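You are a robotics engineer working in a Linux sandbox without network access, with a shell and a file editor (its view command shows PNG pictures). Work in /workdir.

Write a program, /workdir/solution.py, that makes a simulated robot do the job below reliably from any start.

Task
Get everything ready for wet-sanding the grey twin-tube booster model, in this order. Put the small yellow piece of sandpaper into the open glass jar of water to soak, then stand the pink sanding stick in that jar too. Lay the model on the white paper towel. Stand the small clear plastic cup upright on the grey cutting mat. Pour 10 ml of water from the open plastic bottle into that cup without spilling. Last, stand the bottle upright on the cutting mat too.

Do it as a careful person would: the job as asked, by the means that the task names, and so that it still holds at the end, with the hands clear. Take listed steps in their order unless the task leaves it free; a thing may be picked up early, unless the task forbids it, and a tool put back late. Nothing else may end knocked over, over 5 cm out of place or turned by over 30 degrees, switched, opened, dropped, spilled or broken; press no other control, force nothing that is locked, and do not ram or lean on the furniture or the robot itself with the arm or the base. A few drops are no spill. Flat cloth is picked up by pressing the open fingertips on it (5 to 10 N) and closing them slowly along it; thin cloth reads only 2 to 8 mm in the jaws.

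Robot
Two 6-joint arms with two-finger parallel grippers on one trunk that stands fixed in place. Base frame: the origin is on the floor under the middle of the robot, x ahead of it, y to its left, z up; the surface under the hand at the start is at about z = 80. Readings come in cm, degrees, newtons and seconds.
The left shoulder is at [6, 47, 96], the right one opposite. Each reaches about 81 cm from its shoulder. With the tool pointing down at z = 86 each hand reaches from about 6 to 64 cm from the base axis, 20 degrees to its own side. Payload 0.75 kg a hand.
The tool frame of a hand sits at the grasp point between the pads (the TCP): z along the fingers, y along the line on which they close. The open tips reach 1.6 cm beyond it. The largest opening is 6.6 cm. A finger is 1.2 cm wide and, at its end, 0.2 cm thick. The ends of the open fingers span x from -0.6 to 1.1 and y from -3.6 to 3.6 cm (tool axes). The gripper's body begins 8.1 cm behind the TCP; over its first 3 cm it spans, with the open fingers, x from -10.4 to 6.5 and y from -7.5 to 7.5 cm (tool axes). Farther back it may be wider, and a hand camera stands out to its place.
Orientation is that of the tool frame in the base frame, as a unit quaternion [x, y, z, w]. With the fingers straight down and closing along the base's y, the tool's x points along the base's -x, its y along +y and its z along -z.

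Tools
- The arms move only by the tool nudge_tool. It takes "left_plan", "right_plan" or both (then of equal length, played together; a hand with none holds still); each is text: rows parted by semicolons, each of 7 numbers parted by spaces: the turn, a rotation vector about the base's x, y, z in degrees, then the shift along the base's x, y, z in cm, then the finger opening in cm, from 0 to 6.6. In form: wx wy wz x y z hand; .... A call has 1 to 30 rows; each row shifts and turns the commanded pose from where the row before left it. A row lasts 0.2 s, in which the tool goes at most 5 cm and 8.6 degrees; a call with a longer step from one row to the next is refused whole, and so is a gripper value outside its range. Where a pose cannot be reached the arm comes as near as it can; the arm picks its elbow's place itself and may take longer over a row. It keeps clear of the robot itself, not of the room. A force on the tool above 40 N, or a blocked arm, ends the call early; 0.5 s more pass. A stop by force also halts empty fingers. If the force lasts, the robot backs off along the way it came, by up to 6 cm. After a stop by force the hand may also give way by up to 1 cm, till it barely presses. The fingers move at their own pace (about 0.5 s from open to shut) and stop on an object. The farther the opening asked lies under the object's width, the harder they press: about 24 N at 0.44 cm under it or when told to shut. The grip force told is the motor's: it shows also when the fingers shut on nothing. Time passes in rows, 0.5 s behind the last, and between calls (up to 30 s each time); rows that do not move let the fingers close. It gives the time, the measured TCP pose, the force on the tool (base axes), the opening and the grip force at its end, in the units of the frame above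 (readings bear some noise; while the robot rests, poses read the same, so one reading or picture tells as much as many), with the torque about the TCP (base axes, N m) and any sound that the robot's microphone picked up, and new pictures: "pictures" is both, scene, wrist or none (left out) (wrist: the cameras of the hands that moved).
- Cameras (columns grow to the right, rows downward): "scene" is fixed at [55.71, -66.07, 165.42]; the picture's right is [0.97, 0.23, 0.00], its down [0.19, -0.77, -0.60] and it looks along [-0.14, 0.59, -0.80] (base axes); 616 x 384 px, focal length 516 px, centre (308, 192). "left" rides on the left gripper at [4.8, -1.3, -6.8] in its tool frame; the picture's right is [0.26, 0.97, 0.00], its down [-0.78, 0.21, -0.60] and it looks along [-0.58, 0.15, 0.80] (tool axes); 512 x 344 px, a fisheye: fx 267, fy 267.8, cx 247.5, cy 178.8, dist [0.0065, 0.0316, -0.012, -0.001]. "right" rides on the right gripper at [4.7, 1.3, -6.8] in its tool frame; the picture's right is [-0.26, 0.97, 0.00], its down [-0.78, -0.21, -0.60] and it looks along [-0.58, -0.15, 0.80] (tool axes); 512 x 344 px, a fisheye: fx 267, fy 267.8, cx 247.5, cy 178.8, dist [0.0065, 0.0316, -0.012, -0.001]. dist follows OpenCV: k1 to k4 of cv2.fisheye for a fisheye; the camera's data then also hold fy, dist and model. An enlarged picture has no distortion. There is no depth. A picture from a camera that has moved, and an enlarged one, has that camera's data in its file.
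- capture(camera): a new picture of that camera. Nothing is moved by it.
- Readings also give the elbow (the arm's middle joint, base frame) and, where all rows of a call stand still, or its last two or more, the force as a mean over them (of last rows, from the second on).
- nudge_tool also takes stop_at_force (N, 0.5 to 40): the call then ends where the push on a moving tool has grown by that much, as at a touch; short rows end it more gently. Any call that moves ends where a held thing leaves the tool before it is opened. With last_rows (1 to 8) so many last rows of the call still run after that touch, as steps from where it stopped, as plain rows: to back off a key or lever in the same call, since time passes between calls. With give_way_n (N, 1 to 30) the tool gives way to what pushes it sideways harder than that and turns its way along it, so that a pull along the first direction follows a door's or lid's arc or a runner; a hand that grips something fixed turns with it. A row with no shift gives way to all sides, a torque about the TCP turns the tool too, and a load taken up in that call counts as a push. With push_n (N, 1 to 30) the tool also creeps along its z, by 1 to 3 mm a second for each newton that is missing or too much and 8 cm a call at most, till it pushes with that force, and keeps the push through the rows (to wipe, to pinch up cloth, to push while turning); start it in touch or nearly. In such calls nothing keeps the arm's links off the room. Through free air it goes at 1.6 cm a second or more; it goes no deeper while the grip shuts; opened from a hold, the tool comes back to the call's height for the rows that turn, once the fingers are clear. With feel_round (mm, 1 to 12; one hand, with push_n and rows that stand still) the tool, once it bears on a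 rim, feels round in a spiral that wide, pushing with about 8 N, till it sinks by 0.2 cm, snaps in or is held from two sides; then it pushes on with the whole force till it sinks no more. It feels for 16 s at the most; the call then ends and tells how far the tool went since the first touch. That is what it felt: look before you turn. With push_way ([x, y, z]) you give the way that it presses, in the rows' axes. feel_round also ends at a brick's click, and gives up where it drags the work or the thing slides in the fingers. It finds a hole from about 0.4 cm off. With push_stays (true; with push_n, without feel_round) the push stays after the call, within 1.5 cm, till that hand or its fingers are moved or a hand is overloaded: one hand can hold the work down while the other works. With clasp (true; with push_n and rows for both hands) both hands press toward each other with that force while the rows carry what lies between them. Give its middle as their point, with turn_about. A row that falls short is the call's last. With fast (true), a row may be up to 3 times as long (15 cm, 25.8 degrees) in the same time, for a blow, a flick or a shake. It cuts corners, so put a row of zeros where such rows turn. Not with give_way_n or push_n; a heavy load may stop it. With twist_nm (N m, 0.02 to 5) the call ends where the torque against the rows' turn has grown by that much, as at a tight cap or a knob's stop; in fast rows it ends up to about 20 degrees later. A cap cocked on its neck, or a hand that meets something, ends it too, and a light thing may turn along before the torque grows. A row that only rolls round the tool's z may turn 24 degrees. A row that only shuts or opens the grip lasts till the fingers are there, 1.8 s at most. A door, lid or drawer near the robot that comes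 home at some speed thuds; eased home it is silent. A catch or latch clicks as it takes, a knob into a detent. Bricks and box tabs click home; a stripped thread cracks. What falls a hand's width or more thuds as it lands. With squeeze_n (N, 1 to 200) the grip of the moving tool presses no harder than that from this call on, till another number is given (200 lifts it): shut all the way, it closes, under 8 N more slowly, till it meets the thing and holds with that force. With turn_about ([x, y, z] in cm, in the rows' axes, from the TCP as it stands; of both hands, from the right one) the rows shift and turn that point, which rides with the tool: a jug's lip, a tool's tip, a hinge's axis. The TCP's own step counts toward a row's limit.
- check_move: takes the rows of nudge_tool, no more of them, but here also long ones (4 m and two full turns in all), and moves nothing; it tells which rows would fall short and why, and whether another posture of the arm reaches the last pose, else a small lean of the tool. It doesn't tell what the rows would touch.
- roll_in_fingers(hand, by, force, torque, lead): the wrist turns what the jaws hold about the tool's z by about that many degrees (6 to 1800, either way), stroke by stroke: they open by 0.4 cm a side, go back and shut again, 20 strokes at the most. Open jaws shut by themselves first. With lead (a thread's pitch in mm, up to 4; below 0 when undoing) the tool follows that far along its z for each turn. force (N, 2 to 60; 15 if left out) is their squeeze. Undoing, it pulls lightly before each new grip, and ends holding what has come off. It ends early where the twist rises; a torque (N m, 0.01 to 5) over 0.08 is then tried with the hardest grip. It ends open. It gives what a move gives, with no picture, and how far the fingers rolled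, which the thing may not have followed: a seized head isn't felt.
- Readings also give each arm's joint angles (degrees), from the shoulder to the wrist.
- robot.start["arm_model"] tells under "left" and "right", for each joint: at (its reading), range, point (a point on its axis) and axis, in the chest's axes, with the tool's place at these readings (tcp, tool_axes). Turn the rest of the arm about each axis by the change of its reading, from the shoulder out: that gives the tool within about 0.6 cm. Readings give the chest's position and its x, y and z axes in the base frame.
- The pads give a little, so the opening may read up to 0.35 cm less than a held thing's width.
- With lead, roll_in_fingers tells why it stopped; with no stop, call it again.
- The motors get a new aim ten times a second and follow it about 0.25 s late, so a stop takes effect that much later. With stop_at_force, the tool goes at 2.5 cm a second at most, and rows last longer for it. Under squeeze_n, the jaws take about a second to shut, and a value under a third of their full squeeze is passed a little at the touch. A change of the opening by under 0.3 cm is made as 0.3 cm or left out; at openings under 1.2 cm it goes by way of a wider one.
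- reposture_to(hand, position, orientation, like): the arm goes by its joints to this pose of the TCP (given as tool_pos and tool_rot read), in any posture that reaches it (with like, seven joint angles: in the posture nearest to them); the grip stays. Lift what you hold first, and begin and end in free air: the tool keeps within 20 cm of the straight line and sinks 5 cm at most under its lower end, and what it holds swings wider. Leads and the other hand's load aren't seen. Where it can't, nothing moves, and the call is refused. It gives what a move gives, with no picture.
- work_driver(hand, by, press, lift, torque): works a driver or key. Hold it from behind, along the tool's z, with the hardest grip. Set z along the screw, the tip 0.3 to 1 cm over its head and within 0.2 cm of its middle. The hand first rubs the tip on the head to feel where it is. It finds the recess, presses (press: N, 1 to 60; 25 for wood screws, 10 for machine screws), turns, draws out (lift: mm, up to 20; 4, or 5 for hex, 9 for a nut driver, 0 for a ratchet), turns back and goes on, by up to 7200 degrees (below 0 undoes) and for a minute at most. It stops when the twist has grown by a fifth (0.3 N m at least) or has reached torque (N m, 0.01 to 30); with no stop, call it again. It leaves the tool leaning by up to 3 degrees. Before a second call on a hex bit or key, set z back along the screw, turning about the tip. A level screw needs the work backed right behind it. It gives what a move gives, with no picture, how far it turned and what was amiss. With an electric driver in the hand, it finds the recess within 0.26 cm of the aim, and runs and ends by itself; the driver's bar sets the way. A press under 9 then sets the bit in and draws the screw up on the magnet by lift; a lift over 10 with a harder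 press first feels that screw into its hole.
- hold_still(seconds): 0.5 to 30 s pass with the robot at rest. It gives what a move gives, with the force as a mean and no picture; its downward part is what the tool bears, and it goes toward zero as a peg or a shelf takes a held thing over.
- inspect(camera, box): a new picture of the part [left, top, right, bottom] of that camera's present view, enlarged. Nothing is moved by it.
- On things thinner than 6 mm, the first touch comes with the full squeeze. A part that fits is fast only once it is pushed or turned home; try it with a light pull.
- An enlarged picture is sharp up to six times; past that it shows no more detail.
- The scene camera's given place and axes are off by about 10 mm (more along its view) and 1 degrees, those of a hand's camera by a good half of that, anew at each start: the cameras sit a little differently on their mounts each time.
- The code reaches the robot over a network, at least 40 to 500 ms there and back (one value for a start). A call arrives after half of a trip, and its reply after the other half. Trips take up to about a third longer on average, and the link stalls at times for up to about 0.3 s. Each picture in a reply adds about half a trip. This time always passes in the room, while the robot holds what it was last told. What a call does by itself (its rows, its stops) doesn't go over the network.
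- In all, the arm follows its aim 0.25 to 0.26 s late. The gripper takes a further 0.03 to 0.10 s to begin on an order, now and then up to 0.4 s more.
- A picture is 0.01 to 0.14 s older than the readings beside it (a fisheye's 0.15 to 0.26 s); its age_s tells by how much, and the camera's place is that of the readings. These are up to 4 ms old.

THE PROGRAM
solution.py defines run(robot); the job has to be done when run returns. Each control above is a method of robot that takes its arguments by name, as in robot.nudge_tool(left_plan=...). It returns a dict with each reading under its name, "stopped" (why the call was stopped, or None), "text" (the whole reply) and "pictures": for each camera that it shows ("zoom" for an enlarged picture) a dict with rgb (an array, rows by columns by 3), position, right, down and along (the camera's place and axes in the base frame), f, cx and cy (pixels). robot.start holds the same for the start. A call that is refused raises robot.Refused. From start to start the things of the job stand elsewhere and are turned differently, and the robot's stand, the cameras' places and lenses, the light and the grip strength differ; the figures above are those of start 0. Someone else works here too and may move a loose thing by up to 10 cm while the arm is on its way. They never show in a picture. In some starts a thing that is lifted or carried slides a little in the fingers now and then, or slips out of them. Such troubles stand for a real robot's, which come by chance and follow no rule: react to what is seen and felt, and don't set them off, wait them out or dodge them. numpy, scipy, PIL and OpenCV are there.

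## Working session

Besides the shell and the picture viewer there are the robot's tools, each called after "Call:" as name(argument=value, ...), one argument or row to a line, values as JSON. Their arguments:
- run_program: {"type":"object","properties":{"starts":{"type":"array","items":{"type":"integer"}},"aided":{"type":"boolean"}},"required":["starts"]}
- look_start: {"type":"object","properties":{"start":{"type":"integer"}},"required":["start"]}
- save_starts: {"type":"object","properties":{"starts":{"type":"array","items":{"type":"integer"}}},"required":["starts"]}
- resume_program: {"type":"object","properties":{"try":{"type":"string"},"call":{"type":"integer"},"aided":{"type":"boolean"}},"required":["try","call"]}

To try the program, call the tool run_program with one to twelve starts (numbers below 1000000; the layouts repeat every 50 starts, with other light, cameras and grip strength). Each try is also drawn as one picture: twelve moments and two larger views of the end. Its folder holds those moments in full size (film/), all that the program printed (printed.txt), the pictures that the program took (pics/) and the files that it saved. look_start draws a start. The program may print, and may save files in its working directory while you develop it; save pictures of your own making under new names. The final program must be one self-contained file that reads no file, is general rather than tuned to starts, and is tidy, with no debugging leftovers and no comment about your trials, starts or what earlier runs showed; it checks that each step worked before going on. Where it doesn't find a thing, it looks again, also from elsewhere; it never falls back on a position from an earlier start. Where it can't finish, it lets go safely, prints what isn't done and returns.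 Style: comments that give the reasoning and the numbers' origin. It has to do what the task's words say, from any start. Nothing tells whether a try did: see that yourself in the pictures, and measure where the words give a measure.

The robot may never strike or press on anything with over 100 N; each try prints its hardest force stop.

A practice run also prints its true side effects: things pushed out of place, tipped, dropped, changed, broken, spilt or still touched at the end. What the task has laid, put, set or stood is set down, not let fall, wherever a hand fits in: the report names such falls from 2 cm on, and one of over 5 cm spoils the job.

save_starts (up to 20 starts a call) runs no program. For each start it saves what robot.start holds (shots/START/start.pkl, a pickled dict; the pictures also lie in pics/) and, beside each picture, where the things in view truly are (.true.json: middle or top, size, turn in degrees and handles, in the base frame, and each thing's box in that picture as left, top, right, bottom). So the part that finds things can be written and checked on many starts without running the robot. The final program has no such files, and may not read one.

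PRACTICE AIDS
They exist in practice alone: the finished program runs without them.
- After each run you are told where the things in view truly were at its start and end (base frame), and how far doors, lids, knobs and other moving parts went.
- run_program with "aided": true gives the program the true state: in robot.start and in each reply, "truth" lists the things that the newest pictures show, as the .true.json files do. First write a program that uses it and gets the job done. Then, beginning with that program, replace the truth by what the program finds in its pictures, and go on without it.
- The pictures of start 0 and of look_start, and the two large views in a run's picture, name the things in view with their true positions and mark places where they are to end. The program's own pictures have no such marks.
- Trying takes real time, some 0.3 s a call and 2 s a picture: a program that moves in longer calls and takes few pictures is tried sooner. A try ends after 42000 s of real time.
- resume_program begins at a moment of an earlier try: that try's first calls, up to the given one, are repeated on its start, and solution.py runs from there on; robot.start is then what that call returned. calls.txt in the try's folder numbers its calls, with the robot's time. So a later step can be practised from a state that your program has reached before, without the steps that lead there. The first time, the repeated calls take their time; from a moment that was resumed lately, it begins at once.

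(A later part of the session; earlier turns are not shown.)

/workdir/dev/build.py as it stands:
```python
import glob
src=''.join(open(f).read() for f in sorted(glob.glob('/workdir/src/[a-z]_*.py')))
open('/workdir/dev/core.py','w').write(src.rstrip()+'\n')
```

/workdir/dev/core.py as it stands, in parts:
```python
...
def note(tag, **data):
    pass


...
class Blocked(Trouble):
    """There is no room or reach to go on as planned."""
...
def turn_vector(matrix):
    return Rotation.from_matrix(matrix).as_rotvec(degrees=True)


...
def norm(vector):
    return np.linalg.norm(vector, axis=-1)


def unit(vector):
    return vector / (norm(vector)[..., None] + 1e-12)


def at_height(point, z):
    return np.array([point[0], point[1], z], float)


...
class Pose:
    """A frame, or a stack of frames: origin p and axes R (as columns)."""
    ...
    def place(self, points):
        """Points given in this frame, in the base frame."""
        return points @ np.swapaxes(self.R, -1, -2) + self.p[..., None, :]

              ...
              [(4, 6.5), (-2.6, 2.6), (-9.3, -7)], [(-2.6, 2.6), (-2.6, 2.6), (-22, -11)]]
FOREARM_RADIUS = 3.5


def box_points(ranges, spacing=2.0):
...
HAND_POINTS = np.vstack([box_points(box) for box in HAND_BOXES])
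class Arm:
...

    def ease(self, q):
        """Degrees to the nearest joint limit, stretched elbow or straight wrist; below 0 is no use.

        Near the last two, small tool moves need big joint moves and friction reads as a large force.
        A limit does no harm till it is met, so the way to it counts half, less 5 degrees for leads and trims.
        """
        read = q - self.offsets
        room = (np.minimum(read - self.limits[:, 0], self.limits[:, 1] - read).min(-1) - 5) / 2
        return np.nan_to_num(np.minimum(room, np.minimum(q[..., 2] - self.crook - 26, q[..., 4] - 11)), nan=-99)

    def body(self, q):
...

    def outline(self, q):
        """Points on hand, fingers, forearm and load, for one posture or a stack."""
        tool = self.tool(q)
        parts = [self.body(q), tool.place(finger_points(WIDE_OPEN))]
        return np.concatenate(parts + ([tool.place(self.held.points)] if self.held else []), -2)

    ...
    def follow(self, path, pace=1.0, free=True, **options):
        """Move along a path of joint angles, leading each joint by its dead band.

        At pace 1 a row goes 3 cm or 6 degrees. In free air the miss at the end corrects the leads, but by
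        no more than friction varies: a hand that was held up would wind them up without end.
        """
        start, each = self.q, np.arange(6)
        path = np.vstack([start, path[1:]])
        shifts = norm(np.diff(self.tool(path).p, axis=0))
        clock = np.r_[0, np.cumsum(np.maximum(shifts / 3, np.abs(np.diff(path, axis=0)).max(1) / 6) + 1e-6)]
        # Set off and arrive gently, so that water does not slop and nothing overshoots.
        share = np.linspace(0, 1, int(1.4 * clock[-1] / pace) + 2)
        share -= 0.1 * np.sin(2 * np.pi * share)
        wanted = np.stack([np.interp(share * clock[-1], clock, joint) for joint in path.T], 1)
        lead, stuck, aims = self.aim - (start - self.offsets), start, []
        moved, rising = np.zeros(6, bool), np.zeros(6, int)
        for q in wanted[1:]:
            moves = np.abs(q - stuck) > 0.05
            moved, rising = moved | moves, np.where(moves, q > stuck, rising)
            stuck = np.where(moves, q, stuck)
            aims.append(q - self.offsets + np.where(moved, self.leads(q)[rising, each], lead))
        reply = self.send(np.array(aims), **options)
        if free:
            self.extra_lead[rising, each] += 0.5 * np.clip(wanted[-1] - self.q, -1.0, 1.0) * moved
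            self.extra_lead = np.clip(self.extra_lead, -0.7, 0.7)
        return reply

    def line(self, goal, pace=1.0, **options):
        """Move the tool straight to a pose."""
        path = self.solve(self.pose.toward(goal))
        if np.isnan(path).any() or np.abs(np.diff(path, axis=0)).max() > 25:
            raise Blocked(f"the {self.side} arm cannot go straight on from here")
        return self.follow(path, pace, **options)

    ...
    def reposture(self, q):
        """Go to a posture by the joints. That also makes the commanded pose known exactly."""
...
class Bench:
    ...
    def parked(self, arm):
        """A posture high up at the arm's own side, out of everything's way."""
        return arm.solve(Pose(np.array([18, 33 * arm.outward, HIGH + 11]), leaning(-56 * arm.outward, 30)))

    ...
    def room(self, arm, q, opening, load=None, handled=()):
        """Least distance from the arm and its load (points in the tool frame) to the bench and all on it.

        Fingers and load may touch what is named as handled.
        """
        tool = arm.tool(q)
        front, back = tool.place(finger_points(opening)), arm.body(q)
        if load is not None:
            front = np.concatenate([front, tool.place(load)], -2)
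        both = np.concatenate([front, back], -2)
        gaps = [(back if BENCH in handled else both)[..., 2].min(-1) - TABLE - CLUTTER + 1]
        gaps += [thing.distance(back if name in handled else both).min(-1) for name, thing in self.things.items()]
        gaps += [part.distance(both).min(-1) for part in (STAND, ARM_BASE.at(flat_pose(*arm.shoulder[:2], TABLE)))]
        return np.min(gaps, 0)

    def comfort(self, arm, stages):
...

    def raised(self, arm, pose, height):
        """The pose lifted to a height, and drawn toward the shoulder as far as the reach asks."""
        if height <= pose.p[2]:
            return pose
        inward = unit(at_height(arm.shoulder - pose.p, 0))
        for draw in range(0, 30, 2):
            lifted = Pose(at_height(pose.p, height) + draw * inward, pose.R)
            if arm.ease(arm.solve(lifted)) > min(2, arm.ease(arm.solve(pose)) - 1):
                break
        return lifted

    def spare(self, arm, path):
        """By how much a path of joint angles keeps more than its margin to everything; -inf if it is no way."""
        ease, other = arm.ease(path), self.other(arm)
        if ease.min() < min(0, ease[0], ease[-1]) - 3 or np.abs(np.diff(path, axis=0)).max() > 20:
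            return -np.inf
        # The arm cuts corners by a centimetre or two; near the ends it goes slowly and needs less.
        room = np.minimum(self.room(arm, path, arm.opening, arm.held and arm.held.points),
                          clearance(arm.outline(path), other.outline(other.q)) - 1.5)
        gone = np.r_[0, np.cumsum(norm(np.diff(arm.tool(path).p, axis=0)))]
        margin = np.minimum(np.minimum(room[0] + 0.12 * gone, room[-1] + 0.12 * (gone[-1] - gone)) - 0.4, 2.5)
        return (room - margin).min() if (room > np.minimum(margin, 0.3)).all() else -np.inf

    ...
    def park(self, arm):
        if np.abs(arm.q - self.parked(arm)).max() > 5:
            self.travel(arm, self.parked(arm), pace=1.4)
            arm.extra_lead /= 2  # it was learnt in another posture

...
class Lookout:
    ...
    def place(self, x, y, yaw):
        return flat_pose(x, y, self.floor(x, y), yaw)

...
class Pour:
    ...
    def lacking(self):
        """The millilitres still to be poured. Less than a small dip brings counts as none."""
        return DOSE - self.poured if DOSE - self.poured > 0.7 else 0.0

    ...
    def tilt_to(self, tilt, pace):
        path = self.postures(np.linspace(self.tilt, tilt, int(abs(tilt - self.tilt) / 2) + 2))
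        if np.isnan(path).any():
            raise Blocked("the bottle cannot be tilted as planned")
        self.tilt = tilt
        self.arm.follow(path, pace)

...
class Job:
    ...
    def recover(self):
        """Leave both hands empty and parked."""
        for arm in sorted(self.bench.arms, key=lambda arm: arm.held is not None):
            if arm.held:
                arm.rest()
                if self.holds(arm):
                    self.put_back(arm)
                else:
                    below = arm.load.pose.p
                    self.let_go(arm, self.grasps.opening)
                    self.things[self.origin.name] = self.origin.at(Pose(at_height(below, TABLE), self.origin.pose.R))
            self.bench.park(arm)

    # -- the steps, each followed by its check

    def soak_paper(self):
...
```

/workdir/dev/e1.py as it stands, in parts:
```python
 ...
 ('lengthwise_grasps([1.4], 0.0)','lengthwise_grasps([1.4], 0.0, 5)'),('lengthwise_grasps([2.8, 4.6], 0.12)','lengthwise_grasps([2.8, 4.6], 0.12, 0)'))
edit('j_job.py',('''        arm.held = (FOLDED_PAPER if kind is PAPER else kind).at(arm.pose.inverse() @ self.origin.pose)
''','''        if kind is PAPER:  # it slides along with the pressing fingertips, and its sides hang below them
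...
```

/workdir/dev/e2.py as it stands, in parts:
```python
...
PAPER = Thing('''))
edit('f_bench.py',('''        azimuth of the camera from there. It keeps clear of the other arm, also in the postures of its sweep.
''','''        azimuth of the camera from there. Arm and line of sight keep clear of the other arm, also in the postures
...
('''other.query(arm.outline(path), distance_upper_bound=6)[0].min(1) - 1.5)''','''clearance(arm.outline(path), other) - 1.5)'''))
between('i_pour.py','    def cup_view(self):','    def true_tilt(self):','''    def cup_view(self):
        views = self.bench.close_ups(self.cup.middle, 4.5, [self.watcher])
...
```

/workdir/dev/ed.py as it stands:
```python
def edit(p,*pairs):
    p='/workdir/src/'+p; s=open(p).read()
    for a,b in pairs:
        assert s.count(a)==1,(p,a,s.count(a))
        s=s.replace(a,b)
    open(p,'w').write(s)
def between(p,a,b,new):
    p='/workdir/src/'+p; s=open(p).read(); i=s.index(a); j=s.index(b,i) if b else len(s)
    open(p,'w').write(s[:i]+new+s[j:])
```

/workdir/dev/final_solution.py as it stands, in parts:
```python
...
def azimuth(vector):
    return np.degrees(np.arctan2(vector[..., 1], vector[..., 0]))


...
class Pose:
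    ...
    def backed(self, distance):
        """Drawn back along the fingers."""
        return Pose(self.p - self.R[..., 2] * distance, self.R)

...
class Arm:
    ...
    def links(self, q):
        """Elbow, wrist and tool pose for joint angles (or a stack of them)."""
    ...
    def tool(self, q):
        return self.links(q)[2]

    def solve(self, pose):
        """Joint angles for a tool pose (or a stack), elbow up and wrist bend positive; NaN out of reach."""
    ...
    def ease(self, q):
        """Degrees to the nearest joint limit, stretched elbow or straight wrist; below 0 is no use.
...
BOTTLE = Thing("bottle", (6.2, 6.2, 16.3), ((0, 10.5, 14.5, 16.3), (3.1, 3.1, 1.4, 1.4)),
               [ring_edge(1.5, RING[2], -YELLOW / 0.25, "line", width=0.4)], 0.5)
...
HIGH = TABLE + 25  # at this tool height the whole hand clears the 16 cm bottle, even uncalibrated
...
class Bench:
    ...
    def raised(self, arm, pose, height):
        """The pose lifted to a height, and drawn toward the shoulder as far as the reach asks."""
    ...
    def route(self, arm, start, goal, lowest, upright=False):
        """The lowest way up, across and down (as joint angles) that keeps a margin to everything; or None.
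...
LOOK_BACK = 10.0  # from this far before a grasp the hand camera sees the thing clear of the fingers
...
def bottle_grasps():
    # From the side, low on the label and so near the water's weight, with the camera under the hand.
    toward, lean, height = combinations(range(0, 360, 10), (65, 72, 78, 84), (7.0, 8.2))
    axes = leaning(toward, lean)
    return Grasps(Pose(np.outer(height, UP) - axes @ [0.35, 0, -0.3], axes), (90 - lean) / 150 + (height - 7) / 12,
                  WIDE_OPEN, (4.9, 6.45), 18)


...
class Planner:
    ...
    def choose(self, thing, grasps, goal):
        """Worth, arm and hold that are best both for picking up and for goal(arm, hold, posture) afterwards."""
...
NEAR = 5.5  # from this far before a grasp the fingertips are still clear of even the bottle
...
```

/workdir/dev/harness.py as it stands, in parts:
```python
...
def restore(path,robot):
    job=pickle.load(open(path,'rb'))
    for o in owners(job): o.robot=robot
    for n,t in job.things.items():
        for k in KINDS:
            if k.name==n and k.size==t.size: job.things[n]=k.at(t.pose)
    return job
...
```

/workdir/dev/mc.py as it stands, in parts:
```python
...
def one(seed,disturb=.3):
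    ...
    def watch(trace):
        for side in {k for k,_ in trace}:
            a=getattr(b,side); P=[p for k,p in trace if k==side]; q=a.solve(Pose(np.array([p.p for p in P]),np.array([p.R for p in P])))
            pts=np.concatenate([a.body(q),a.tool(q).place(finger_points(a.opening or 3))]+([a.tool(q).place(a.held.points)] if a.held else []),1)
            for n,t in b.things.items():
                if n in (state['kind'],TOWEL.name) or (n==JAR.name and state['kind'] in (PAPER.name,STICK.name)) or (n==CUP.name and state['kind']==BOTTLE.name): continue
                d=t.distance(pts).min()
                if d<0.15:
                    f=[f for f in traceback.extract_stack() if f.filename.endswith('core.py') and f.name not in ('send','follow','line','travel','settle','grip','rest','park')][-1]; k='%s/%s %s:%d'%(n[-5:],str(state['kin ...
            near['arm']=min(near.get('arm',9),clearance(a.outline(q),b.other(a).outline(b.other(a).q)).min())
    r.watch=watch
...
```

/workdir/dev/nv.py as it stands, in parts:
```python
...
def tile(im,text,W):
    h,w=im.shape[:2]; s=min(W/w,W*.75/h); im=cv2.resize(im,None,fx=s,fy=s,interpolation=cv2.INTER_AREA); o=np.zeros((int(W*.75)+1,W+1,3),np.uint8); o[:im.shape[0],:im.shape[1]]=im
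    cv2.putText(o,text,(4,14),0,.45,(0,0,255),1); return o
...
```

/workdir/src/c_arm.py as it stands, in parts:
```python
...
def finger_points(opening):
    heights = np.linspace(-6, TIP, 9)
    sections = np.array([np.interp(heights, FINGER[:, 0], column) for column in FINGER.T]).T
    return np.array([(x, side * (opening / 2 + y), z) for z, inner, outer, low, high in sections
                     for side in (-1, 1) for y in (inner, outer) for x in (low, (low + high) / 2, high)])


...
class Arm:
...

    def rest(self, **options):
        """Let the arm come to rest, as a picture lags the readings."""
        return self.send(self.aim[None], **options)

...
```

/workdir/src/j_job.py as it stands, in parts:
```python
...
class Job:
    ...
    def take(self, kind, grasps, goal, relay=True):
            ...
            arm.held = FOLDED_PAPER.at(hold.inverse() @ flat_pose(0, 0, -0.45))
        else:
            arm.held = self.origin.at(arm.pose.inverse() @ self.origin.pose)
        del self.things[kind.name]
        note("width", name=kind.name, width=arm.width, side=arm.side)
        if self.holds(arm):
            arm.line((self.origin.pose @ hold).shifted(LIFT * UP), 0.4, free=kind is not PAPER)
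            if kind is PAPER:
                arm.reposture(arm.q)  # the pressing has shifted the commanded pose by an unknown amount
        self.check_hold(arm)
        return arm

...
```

View /workdir/runs/050_start87/film.png

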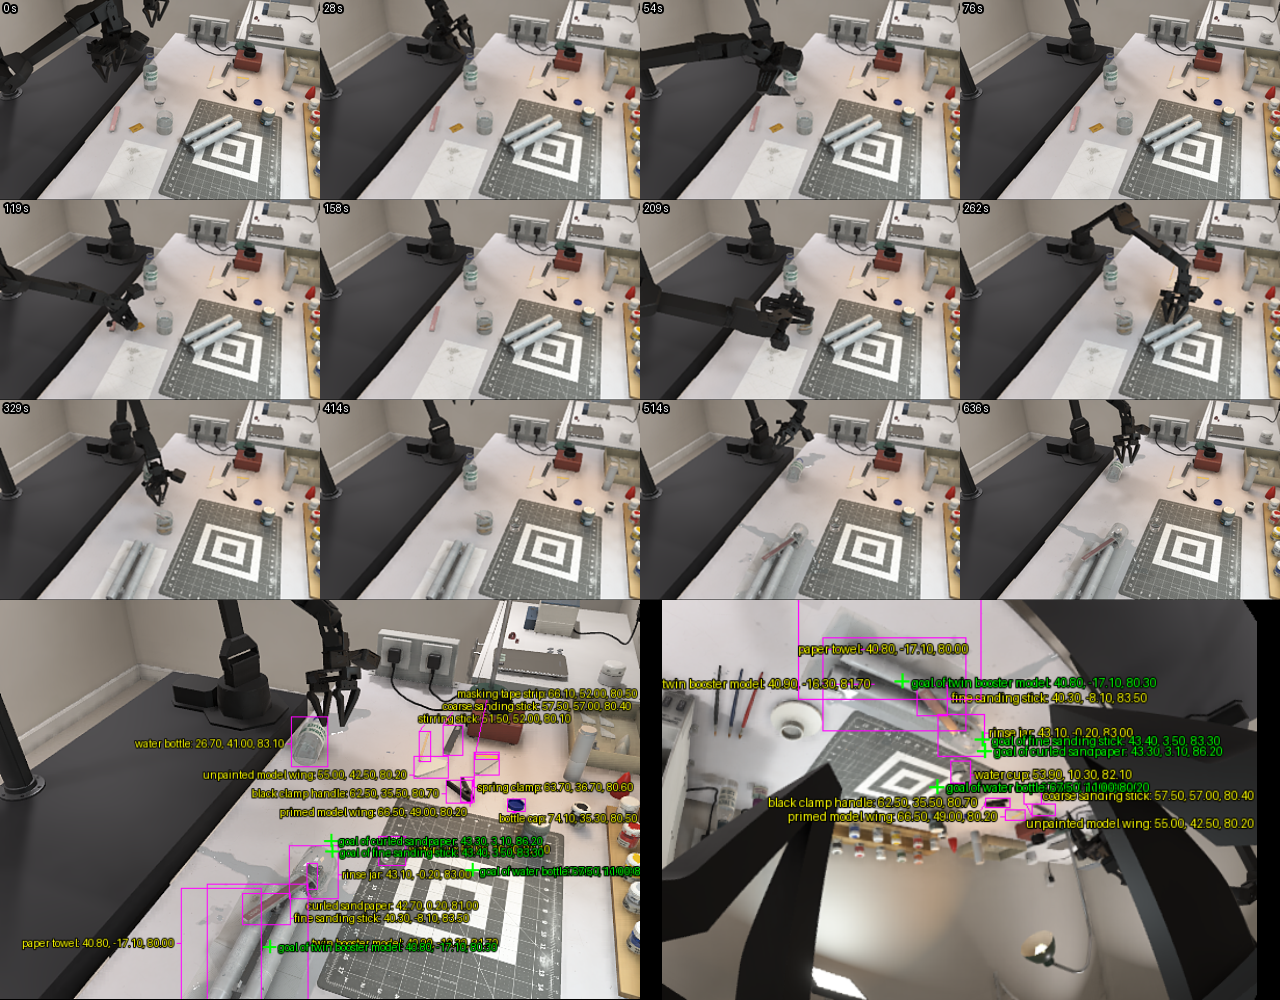

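```bash
cd /workdir/dev; export OMP_NUM_THREADS=1; ls ../runs/050_start87/*.pkl ../runs/050_start137/*.pkl; cat > r87.py <<'E'
from harness import *
import sys,glob
np.set_printoptions(precision=1,suppress=True,linewidth=200)
for run in ('050_start87','050_start137'):
    job=restore(sorted(glob.glob(f'/workdir/runs/{run}/state_*.pkl'))[-1],None)
    b=job.bench; P=job.planner; th=job.things[BOTTLE.name]
    w,arm,hold=P.choose(th,bottle_grasps(),P.pour_and_stand); print(run,w,arm.side,azimuth(hold.R[:,2]),np.degrees(np.arccos(-hold.R[2,2])),arm.offsets)
    q=arm.q
    for back,height in ((LOOK_BACK,HIGH-3),(LOOK_BACK,0),(NEAR,0),(0,0)):
        pose=b.raised(arm,(th.pose@hold).backed(back),height); g=arm.solve(pose)
        print(back,height,pose.p,g,'wrist',arm.links(g)[1]-arm.shoulder,'ease',arm.ease(g))
        if back==LOOK_BACK:
            path=b.route(arm,q,g,height)
            for x in path[::max(len(path)//10,1)]: print('     ',x,arm.tool(x).p,arm.links(x)[1]-arm.shoulder)
        q=g
E
python3 r87.py; awk '/step name=bottle/{f=1} f' ../runs/050_start137/log.txt | grep -v "inspect\|track" | head -24 | cut -c1-150
```

```text
../runs/050_start137/notes.pkl
../runs/050_start137/state_042.pkl
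../runs/050_start137/state_090.pkl
../runs/050_start137/state_134.pkl
../runs/050_start137/state_174.pkl
../runs/050_start137/state_204.pkl
../runs/050_start87/notes.pkl
../runs/050_start87/state_042.pkl
../runs/050_start87/state_084.pkl
../runs/050_start87/state_129.pkl
../runs/050_start87/state_163.pkl
../runs/050_start87/state_195.pkl
050_start87 0.3992995479491174 left -130.0 84.0 [ 0.1 -0.2  0.4 -0.5 -0.1  0.7]
10.0 102.0 [  8.   46.3 102. ] [ 44.4  -9.6 148.1  -6.8 125.2 175.5] wrist [14.8 14.5  8.1] ease -2.4030121041034107
      [-41.5 -48.4 112.5  -7.1  86.6  13.3] [ 18.   33.1 116.2] [ 6.4 -5.6 37.5]
      [-41.5 -48.4 112.5  -7.1  86.6  13.3] [ 18.   33.1 116.2] [ 6.4 -5.6 37.5]
      [-30.9 -42.4 116.   -8.8  92.5  34.3] [ 19.6  35.3 111.5] [11.1 -6.6 34.7]
      [-20.4 -36.5 119.5 -10.6  98.4  55.3] [ 19.9  38.  107.7] [15.7 -5.8 31.3]
      [ -9.9 -30.5 122.9 -12.3 104.4  76.3] [ 19.2  40.5 104.9] [19.6 -3.4 27.6]
      [  0.6 -24.5 126.4 -14.  110.3  97.3] [ 17.9  42.6 103.2] [22.3  0.3 23.6]
      [ 11.2 -18.5 129.9 -15.7 116.2 118.3] [ 16.3  44.1 102.5] [23.6  4.7 19.4]
      [ 21.7 -12.5 133.3 -17.5 122.1 139.3] [ 15.   45.1 102.8] [23.3  9.3 15.2]
      [ 32.2  -6.5 136.8 -19.2 128.  160.3] [ 14.2  46.  103.7] [21.5 13.6 11.1]
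      [ 34.9  -5.1 137.7 -19.6 129.5 165.6] [ 14.   46.3 104. ] [20.8 14.5 10.1]
      [ 42.2  -8.8 146.2  -9.7 126.2 173.4] [  9.2  46.3 102.4] [16.  14.5  8.5]
10.0 0 [34.5 37.1 88.4] [  7.3  40.8 103.6 -45.9 109.9 155.1] wrist [41.3  5.3 -5.5] ease 5.501681042836189
      [ 44.4  -9.6 148.1  -6.8 125.2 175.5] [  8.   46.3 102. ] [14.8 14.5  8.1]
      [ 44.4  -9.6 148.1  -6.8 125.2 175.5] [  8.   46.3 102. ] [14.8 14.5  8.1]
      [ 39.7  -5.1 143.3 -12.2 124.1 172. ] [ 11.1  46.7 101.6] [17.9 14.9  8. ]
      [ 34.9  -0.5 138.5 -17.6 122.9 168.5] [ 14.3  46.6 101.1] [21.1 14.8  7.8]
      [ 30.2   4.  133.6 -22.9 121.7 165. ] [ 17.6  46.1 100.5] [24.4 14.2  7.3]
      [ 25.4   8.6 128.8 -28.3 120.5 161.5] [20.9 45.1 99.9] [27.7 13.2  6.7]
      [ 20.7  13.1 123.9 -33.6 119.4 158.1] [24.2 43.5 99.2] [30.9 11.7  5.9]
      [ 15.9  17.7 119.1 -39.  118.2 154.6] [27.2 41.5 98.4] [34.   9.7  4.9]
      [ 11.2  22.2 114.3 -44.4 117.  151.1] [30.  39.1 97.6] [36.8  7.3  3.8]
      [  9.2  28.3 111.  -45.5 114.3 152. ] [31.8 38.  94.8] [38.6  6.2  0.9]
      [  7.6  38.2 105.3 -45.7 110.6 154.7] [33.9 37.2 89.6] [40.7  5.5 -4.3]
5.5 0 [31.6 33.6 87.9] [  2.8  38.3 111.4 -49.  104.5 157.5] wrist [38.4  1.8 -6. ] ease 6.601184713173026
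0 0 [28.1 29.4 87.3] [ -3.8  36.1 119.4 -54.3  98.5 160.2] wrist [34.9 -2.3 -6.6] ease 5.214662733868593
050_start137 0.40212714599656774 left -120.00000000000001 65.0 [ 0.1 -0.1  0.3 -0.5 -0.   0.7]
10.0 102.0 [ 32.7  37.1 102. ] [  9.2   7.7 111.2 -47.3 107.3 134.7] wrist [35.7  5.8 14.4] ease 6.821769326156556
      [-43.2 -48.  112.5  -6.3  86.1  11.9] [ 18.   32.8 116.1] [ 6.4 -6.  37.4]
      [-43.2 -48.  112.5  -6.3  86.1  11.9] [ 18.   32.8 116.1] [ 6.4 -6.  37.4]
      [-39.5 -44.2 112.5  -9.1  87.6  20.3] [ 18.9  32.3 114.8] [ 8.7 -7.1 36.8]
      [-34.1 -38.4 112.3 -13.4  89.8  33.1] [ 20.2  31.8 112.9] [12.3 -8.3 35.5]
      [-28.7 -32.6 112.2 -17.6  92.   45.8] [ 21.6  31.6 111.1] [16.1 -8.8 33.9]
      [-23.3 -26.9 112.  -21.8  94.2  58.5] [ 23.   31.6 109.4] [19.9 -8.6 32. ]
      [-17.9 -21.1 111.9 -26.1  96.4  71.2] [ 24.5  31.9 107.9] [23.5 -7.6 29.7]
      [-12.4 -15.3 111.7 -30.3  98.6  83.9] [ 26.1  32.4 106.6] [27.  -5.9 27.2]
      [ -7.   -9.6 111.6 -34.6 100.8  96.6] [ 27.7  33.1 105.3] [30.  -3.7 24.3]
      [ -1.6  -3.8 111.5 -38.8 102.9 109.3] [ 29.3  34.1 104.1] [32.5 -0.9 21.2]
      [  3.8   1.9 111.3 -43.1 105.1 122. ] [ 31.   35.5 103.1] [34.5  2.3 17.9]
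      [  9.2   7.7 111.2 -47.3 107.3 134.7] [ 32.7  37.1 102. ] [35.7  5.8 14.4]
      [  9.2   7.7 111.2 -47.3 107.3 134.7] [ 32.7  37.1 102. ] [35.7  5.8 14.4]
10.0 0 [32.7 37.1 91.4] [  9.2  20.4 117.4 -44.7  94.2 148.5] wrist [35.7  5.8  3.9] ease 11.072670626858468
      [  9.2   7.7 111.2 -47.3 107.3 134.7] [ 32.7  37.1 102. ] [35.7  5.8 14.4]
      [  9.2   7.7 111.2 -47.3 107.3 134.7] [ 32.7  37.1 102. ] [35.7  5.8 14.4]
      [  9.2   8.6 111.6 -47.1 106.4 135.7] [ 32.8  37.1 101.3] [35.8  5.8 13.7]
      [  9.2   9.9 112.2 -46.9 105.1 137.1] [ 33.   37.1 100.2] [35.9  5.9 12.6]
      [  9.2  11.2 112.9 -46.6 103.7 138.5] [33.1 37.1 99.1] [36.   5.9 11.5]
      [  9.2  12.5 113.5 -46.3 102.3 140. ] [33.1 37.1 98. ] [36.1  5.9 10.4]
      [  9.2  13.8 114.2 -46.1 101.  141.4] [33.2 37.1 96.9] [36.1  5.9  9.2]
      [  9.2  15.1 114.8 -45.8  99.6 142.8] [33.1 37.1 95.8] [36.1  5.9  8.2]
      [  9.2  16.4 115.5 -45.5  98.3 144.2] [33.1 37.1 94.7] [36.1  5.9  7.1]
      [  9.2  17.7 116.1 -45.3  96.9 145.7] [33.  37.1 93.6] [36.   5.9  6. ]
      [  9.2  19.  116.7 -45.   95.5 147.1] [32.9 37.1 92.5] [35.9  5.8  4.9]
      [  9.2  20.4 117.4 -44.7  94.2 148.5] [32.7 37.1 91.4] [35.7  5.8  3.9]
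      [  9.2  20.4 117.4 -44.7  94.2 148.5] [32.7 37.1 91.4] [35.7  5.8  3.9]
5.5 0 [30.6 33.6 89.5] [  3.9  20.2 123.4 -48.9  87.7 150.5] wrist [33.7  2.3  2. ] ease 10.107521514659226
0 0 [28.1 29.3 87.2] [ -3.7  21.4 129.1 -55.6  80.2 153.4] wrist [31.2 -2.  -0.4] ease 8.623524908730559
    # step name=bottle mat=[67.01  5.09 80.15]
206 353.5 real 631 +12.2 nudge_tool  left rows 26 pos [31.5, 36.8, 102.06] F [-11.9, -2.0, -1.6] w 6.43  
207 354.4 real 632 +0.8 nudge_tool  left rows 1 pos [31.5, 36.82, 102.05] F [-12.5, -2.0, -1.4] w 6.43  
    # own name=bottle thing=[28.35 29.66 80.  ] stayed=[28.35 29.66 80.  ]/0.00
209 356.4 real 635 +2.0 nudge_tool  left rows 5 pos [35.17, 35.42, 91.31] F [-13.5, 1.3, 3.7] w 6.43  
210 357.2 real 636 +0.8 nudge_tool  left rows 1 pos [35.2, 35.42, 91.28] F [-12.9, 1.6, 3.7] w 6.43  
    # own name=bottle thing=[28.35 29.66 80.  ] stayed=[28.42 29.65 80.  ]/0.66
214 359.5 real 640 +1.6 nudge_tool  left rows 4 pos [31.91, 32.66, 89.37] F [14.3, 0.1, -6.5] w 6.43  
215 360.4 real 641 +0.8 nudge_tool  left rows 1 pos [31.88, 32.65, 89.37] F [14.0, -0.1, -5.8] w 6.43  
    # own name=bottle thing=[28.31 29.62 80.  ] stayed=[28.47 29.7  80.  ]/0.72
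219 362.6 real 645 +1.6 nudge_tool  left rows 4 pos [29.81, 30.86, 88.14] F [14.6, -0.4, -6.8] w 6.43  
220 364.0 real 647 +1.5 nudge_tool  left rows 4 pos [28.13, 29.44, 87.1] F [13.5, -0.4, -7.1] w 6.43  
    # at name=bottle miss=[0.05 0.04 0.  ] thing=[28.38 29.61 80.  ]
221 366.1 real 650 +2.8 nudge_tool  left rows 6 pos [28.06, 29.38, 87.06] F [8.4, -0.2, -0.8] w 5.34  
    # width name=bottle width=5.34 side=left
222 367.7 real 652 +2.5 nudge_tool  left rows 5 pos [28.24, 29.35, 91.01] F [-0.9, 0.6, -10.6] w 5.32  
223 368.5 real 653 +1.3 nudge_tool  left rows 1 pos [28.23, 29.36, 91.07] F [-0.2, -0.1, -11.4] w 5.32  
    # width name=bottle width=5.32 side=left
    # held name=bottle thing=[28.55 29.63 84.01] tool=[28.2  29.3  91.16]
    # gauge name=bottle thing=[28.55 29.63 84.01] best=[-0.07  0.  ] near=[-0.07  0.  ] stayed=[28.55 29.63 83.94]/0.78 moved=[28.55 29.63 83.94]/0.78
225 374.1 real 664 +9.4 nudge_tool  left rows 23 pos [57.34, 17.04, 90.96] F [-14.8, 5.8, 2.5] w 5.32  
226 380.8 real 675 +10.7 nudge_tool  right rows 27 pos [57.17, 2.09, 98.95] F [-21.1, -24.3, -5.1] w 6.60  
227 381.7 real 677 +1.7 nudge_tool  left rows 1 pos [57.59, 16.92, 91.04] F [-9.6, 3.0, 1.4] w 5.32  
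    # width name=bottle width=5.32 side=left
```

```bash
cd /workdir/dev; export OMP_NUM_THREADS=1; python3 - <<'E'
from ed import edit, between
edit('c_arm.py',
('FOREARM_RADIUS = 3.5\n','FOREARM_RADIUS = 3.5\nUPPER_ARM_RADIUS = 5.0  # with the margin that the robot keeps to itself\n'),
('''    def ease(self, q):
''','''    def slack(self, q):
        """Degrees to the nearest joint limit."""
        read = q - self.offsets
        return np.minimum(read - self.limits[:, 0], self.limits[:, 1] - read).min(-1)

    def can_follow(self, path):
        """Whether a path is in reach, without jumps, and inside the limits (or no nearer them than its start)."""
        slack = self.slack(path)
        return slack.min() > min(0.5, slack[0] - 0.5) and np.abs(np.diff(path, axis=0)).max() < 20

    def ease(self, q):
'''),
('''        read = q - self.offsets
        room = (np.minimum(read - self.limits[:, 0], self.limits[:, 1] - read).min(-1) - 5) / 2
        return np.nan_to_num(np.minimum(room, np.minimum(q[..., 2] - self.crook - 26, q[..., 4] - 11)), nan=-99)
''','''        room = self.slack(q) - 5
        return np.nan_to_num(np.min([room, room / 2, q[..., 2] - self.crook - 26, q[..., 4] - 11], 0), nan=-99)
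'''),
('''    def outline(self, q):
''','''    def own_gap(self, q, points):
        """Least distance of points (a set for each posture) from the upper arm."""
        axis, points = unit(self.links(q)[0] - self.shoulder)[..., None, :], points - self.shoulder
        along = np.clip((points * axis).sum(-1, keepdims=True), 0, self.lengths[0])
        return norm(points - along * axis).min(-1) - UPPER_ARM_RADIUS

    def outline(self, q):
'''),
('''        if free:
            self.extra_lead[rising, each] +=''','''        if free:
            self.check_arrival(wanted[-1])
            self.extra_lead[rising, each] +='''),
('''    def line(self, goal, pace=1.0, **options):
''','''    def check_arrival(self, q):
        """Friction leaves the tool up to a centimetre off. Much more means that the robot has not gone all the way,
        and as the rows are steps, all further moves would be out by as much.
        """
        wanted, reached = self.tool(q), self.tool(self.q)
        miss = norm(wanted.p - reached.p)
        note("arrival", miss=miss, turn=norm(turn_vector(wanted.R @ reached.R.T)))
        if miss > 2.5 or norm(turn_vector(wanted.R @ reached.R.T)) > 7:
            self.reposture(self.q)
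            raise Blocked(f"the {self.side} arm ended {miss:.1f} cm from where it was sent")

    def line(self, goal, pace=1.0, **options):
'''),
('if np.isnan(path).any() or np.abs(np.diff(path, axis=0)).max() > 25:','if not self.can_follow(path):'))
edit('f_bench.py',
('''        return np.min(gaps, 0)
''','''        gaps += [arm.own_gap(q, np.concatenate([front, tool.place(HAND_POINTS)], -2))]
        return np.min(gaps, 0)
'''),
('"""Least distance from the arm and its load (points in the tool frame) to the bench and all on it.','"""Least distance from the arm and its load (points in the tool frame) to the bench, all on it, and itself.'),
('if ease.min() < min(0, ease[0], ease[-1]) - 3 or np.abs(np.diff(path, axis=0)).max() > 20:','if ease.min() < min(0, ease[0], ease[-1]) - 3 or not arm.can_follow(path):'))
between('f_bench.py','    def raised(','    def spare(','''    def raised(self, arm, pose, height):
        """The pose lifted to a height, or as near it as the joints allow. It is drawn toward the shoulder as far as
        the reach asks; within 35 cm of that, reach is never what is lacking.
        """
        inward = at_height(arm.shoulder - pose.p, 0)
        draws = np.outer(np.arange(0, max(norm(inward) - 35, 1), 2), unit(inward))
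        enough = min(2, arm.ease(arm.solve(pose)) - 1)
        for z in np.arange(height, pose.p[2], -2):
            lifted = Pose(at_height(pose.p, z) + draws, np.tile(pose.R, (len(draws), 1, 1)))
            fine = arm.ease(arm.solve(lifted)) > enough
            if fine.any():
                return lifted[fine.argmax()]
        return pose

''')
edit('i_pour.py',('if np.isnan(path).any():','if not self.arm.can_follow(path):'))
edit('j_job.py',('''        """Leave both hands empty and parked."""
''','''        """Leave both hands empty and parked, with their commanded poses known for sure."""
'''),('''            self.bench.park(arm)

    # -- the steps''','''            self.bench.park(arm)
            arm.reposture(arm.q)

    # -- the steps'''))
E
python3 build.py; python3 r87.py | grep -v "^      "; grep -n "raised(" core.py
```

```text
050_start87 0.3992995479491174 left -130.0 84.0 [ 0.1 -0.2  0.4 -0.5 -0.1  0.7]
10.0 102.0 [34.5 37.1 96. ] [  7.3  29.9 104.4 -49.1 116.7 147.1] wrist [41.3  5.3  2.1] ease 2.0965454069275893
10.0 0 [34.5 37.1 88.4] [  7.3  40.8 103.6 -45.9 109.9 155.1] wrist [41.3  5.3 -5.5] ease 5.501681042836189
5.5 0 [31.6 33.6 87.9] [  2.8  38.3 111.4 -49.  104.5 157.5] wrist [38.4  1.8 -6. ] ease 6.601184713173026
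0 0 [28.1 29.4 87.3] [ -3.8  36.1 119.4 -54.3  98.5 160.2] wrist [34.9 -2.3 -6.6] ease 5.214662733868593
050_start137 0.40212714599656774 left -120.00000000000001 65.0 [ 0.1 -0.1  0.3 -0.5 -0.   0.7]
10.0 102.0 [ 32.7  37.1 102. ] [  9.2   7.7 111.2 -47.3 107.3 134.7] wrist [35.7  5.8 14.4] ease 6.821769326156556
10.0 0 [32.7 37.1 91.4] [  9.2  20.4 117.4 -44.7  94.2 148.5] wrist [35.7  5.8  3.9] ease 11.072670626858468
5.5 0 [30.6 33.6 89.5] [  3.9  20.2 123.4 -48.9  87.7 150.5] wrist [33.7  2.3  2. ] ease 10.107521514659226
0 0 [28.1 29.3 87.2] [ -3.7  21.4 129.1 -55.6  80.2 153.4] wrist [31.2 -2.  -0.4] ease 8.623524908730559
977:            arm.reposture(arm.solve(self.raised(arm, arm.pose, HIGH + 3)))
1136:    def raised(self, arm, pose, height):
1169:            top = self.raised(arm, via, height)
1872:            pose = self.bench.raised(arm, (self.things[kind.name].pose @ hold).backed(back), height)
```

```bash
cd /workdir/dev; export OMP_NUM_THREADS=1; python3 - <<'E'
from ed import edit, between
edit('c_arm.py',
('''            self.reposture(self.q)
            raise Blocked(''','''            self.take_stock()
            raise Blocked('''),
('''    def rest(self, **options):
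''','''    def take_stock(self):
        """Make the commanded pose known again, after the robot may have changed it by itself."""
        try:
            self.reposture(self.q)
        except Trouble:
            self.aim = self.q - self.offsets  # it is then near the measured one

    def rest(self, **options):
'''))
edit('j_job.py',('''        """Leave both hands empty and parked, with their commanded poses known for sure."""
''','''        """Leave both hands empty and parked."""
'''),('''            self.bench.park(arm)
            arm.reposture(arm.q)
''','''            arm.take_stock()
            self.bench.park(arm)
'''),('arm.reposture(arm.q)  # the pressing','arm.take_stock()  # the pressing'))
s=open('mc.py').read()
s=s.replace("            near['arm']=","            near['limit']=min(near.get('limit',9),a.slack(q).min()); near['own']=min(near.get('own',9),a.own_gap(q,a.tool(q).place(np.vstack([HAND_POINTS,finger_points(6.6)]))).min())\n            near['arm']=")
open('mc.py','w').write(s)
E
python3 build.py
(timeout 570 python3 mc.py "range(10064,10112,2)" > /tmp/a.txt 2>&1 &  timeout 570 python3 mc.py "range(10065,10112,2)" > /tmp/b.txt 2>&1; wait); cat /tmp/a.txt /tmp/b.txt | sort | cut -c1-330
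```

```text
10064 ok 34s [ 67. -30.] mr cr cr cl cr br  ! the right arm has no free way 
10065 ok 11s [ 67. -25.] mr cr br   
10066 ok 15s [ 67. -20.] mr cr br  (moved jar to [ 30. -18.]) 
10067 ok 14s [ 67. -15.] mr cl bl   
10068 ok 12s [ 67. -10.] mr cl bl   
10069 ok 15s [67. -5.] mr cl bl   
10070 ok 20s [67.  0.] mr cl bl   
10071 ok 27s [67.  5.] ml ml cl bl   
10072 ok 20s [67. 10.] ml cl bl  (moved jar to [32. 19.]) 
10073 ok 23s [67. 15.] ml cl bl  (moved bottle to [36. 36.]) 
10074 ok 13s [ 72. -30.] mr cr br   
10075 ok 9s [ 72. -25.] mr cr br   
10076 ok 8s [ 72. -20.] mr cr bl   
10077 ok 9s [ 72. -15.] mr cl bl  (moved cup to [51.  6.]) 
10078 ok 18s [72. 10.] ml cl bl  (moved cup to [36. 27.]) 
10079 ok 19s [72. 15.] ml ml cl bl   
10080 ok 11s [ 67. -30.] mr cr br   
10081 ok 7s [ 67. -25.] mr cr br   
10082 ok 12s [ 67. -20.] mr cr bl   
10083 ok 11s [ 67. -15.] mr cl bl   
10084 ok 13s [ 67. -10.] mr cl bl   
10085 ok 18s [67. -5.] mr cl bl  (moved model to [69. -2.]) 
10086 ok 22s [67.  0.] mr cl bl   
10087 ok 26s [67.  5.] ml ml cl bl   
10088 ok 29s [67. 10.] ml cl bl  (moved bottle to [32. 42.]) 
10089 ok 17s [67. 15.] ml cl bl  (moved sanding stick to [27. 39.]) 
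10090 ok 11s [ 72. -30.] mr cr br   
10091 ok 10s [ 72. -25.] mr cr br   
10092 ok 7s [ 72. -20.] mr cr br   
10093 ok 11s [ 72. -15.] mr cl bl   
10094 ok 31s [72. 10.] ml cl bl  (moved bottle to [50. 43.]) 
10095 ok 27s [72. 15.] ml ml cl bl  (moved sandpaper to [42. 20.]) 
10096 ok 12s [ 67. -30.] mr cr br   
10097 ok 8s [ 67. -25.] mr cr bl   
10098 ok 10s [ 67. -20.] mr cr br   
10099 ok 16s [ 67. -15.] mr cr br  (moved cup to [36. -6.]) 
10100 ok 17s [ 67. -10.] mr cl bl   
10101 ok 11s [67. -5.] mr cl bl {'stick/model close_on:1896': 0.0}  
10102 ok 20s [67.  0.] mr cl bl   
10103 FAIL ['m', 'c', 'b'] 4 tries with the model failed 33s [67.  5.]   (moved model to [67.  9.]) | ! no hand can get at the model | ! no hand can get at the model | ! no hand can get at the model | ! no hand can get at the model {'sandi': [33.4, 29.4], 'jar': [40.8, 5.0], 'cup': [44.0, 21.9], 'bottl': [46.5, 35.3]}
10104 ok 28s [67. 10.] ml cl bl  (moved model to [67. 19.]) 
10105 ok 14s [67. 15.] ml cl bl {'stick/cup close_on:1898': 0.1, 'stick/cup close_on:1904': 0.1, 'stick/cup take:1946': 0.1}  
10106 ok 13s [ 72. -30.] mr cr br   
10107 ok 59s [ 72. -25.] mr cl br br   
10108 ok 6s [ 72. -20.] mr cr br   
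10109 ok 8s [ 72. -15.] mr cl bl   
10110 ok 20s [72. 10.] ml cl bl   
10111 ok 51s [72. 15.] ml ml cl bl {'stick/cup set_down:1997': 0.1, 'stick/cup let_go:1990': 0.1} (moved cup to [49. 31.]) 
```

```bash
cd /workdir/dev; export OMP_NUM_THREADS=1; python3 final.py; cp final_solution.py old/solution_051.py; cp wrapper.py ../solution.py; mkdir -p /tmp/mc1; cp core.py mc.py off.py aid.py /tmp/mc1/; cd /tmp/mc1; nohup nice python3 mc.py "range(0,260)" > /tmp/mc1/out.txt 2>&1 &
```

```text
2153 lines; long: []
```

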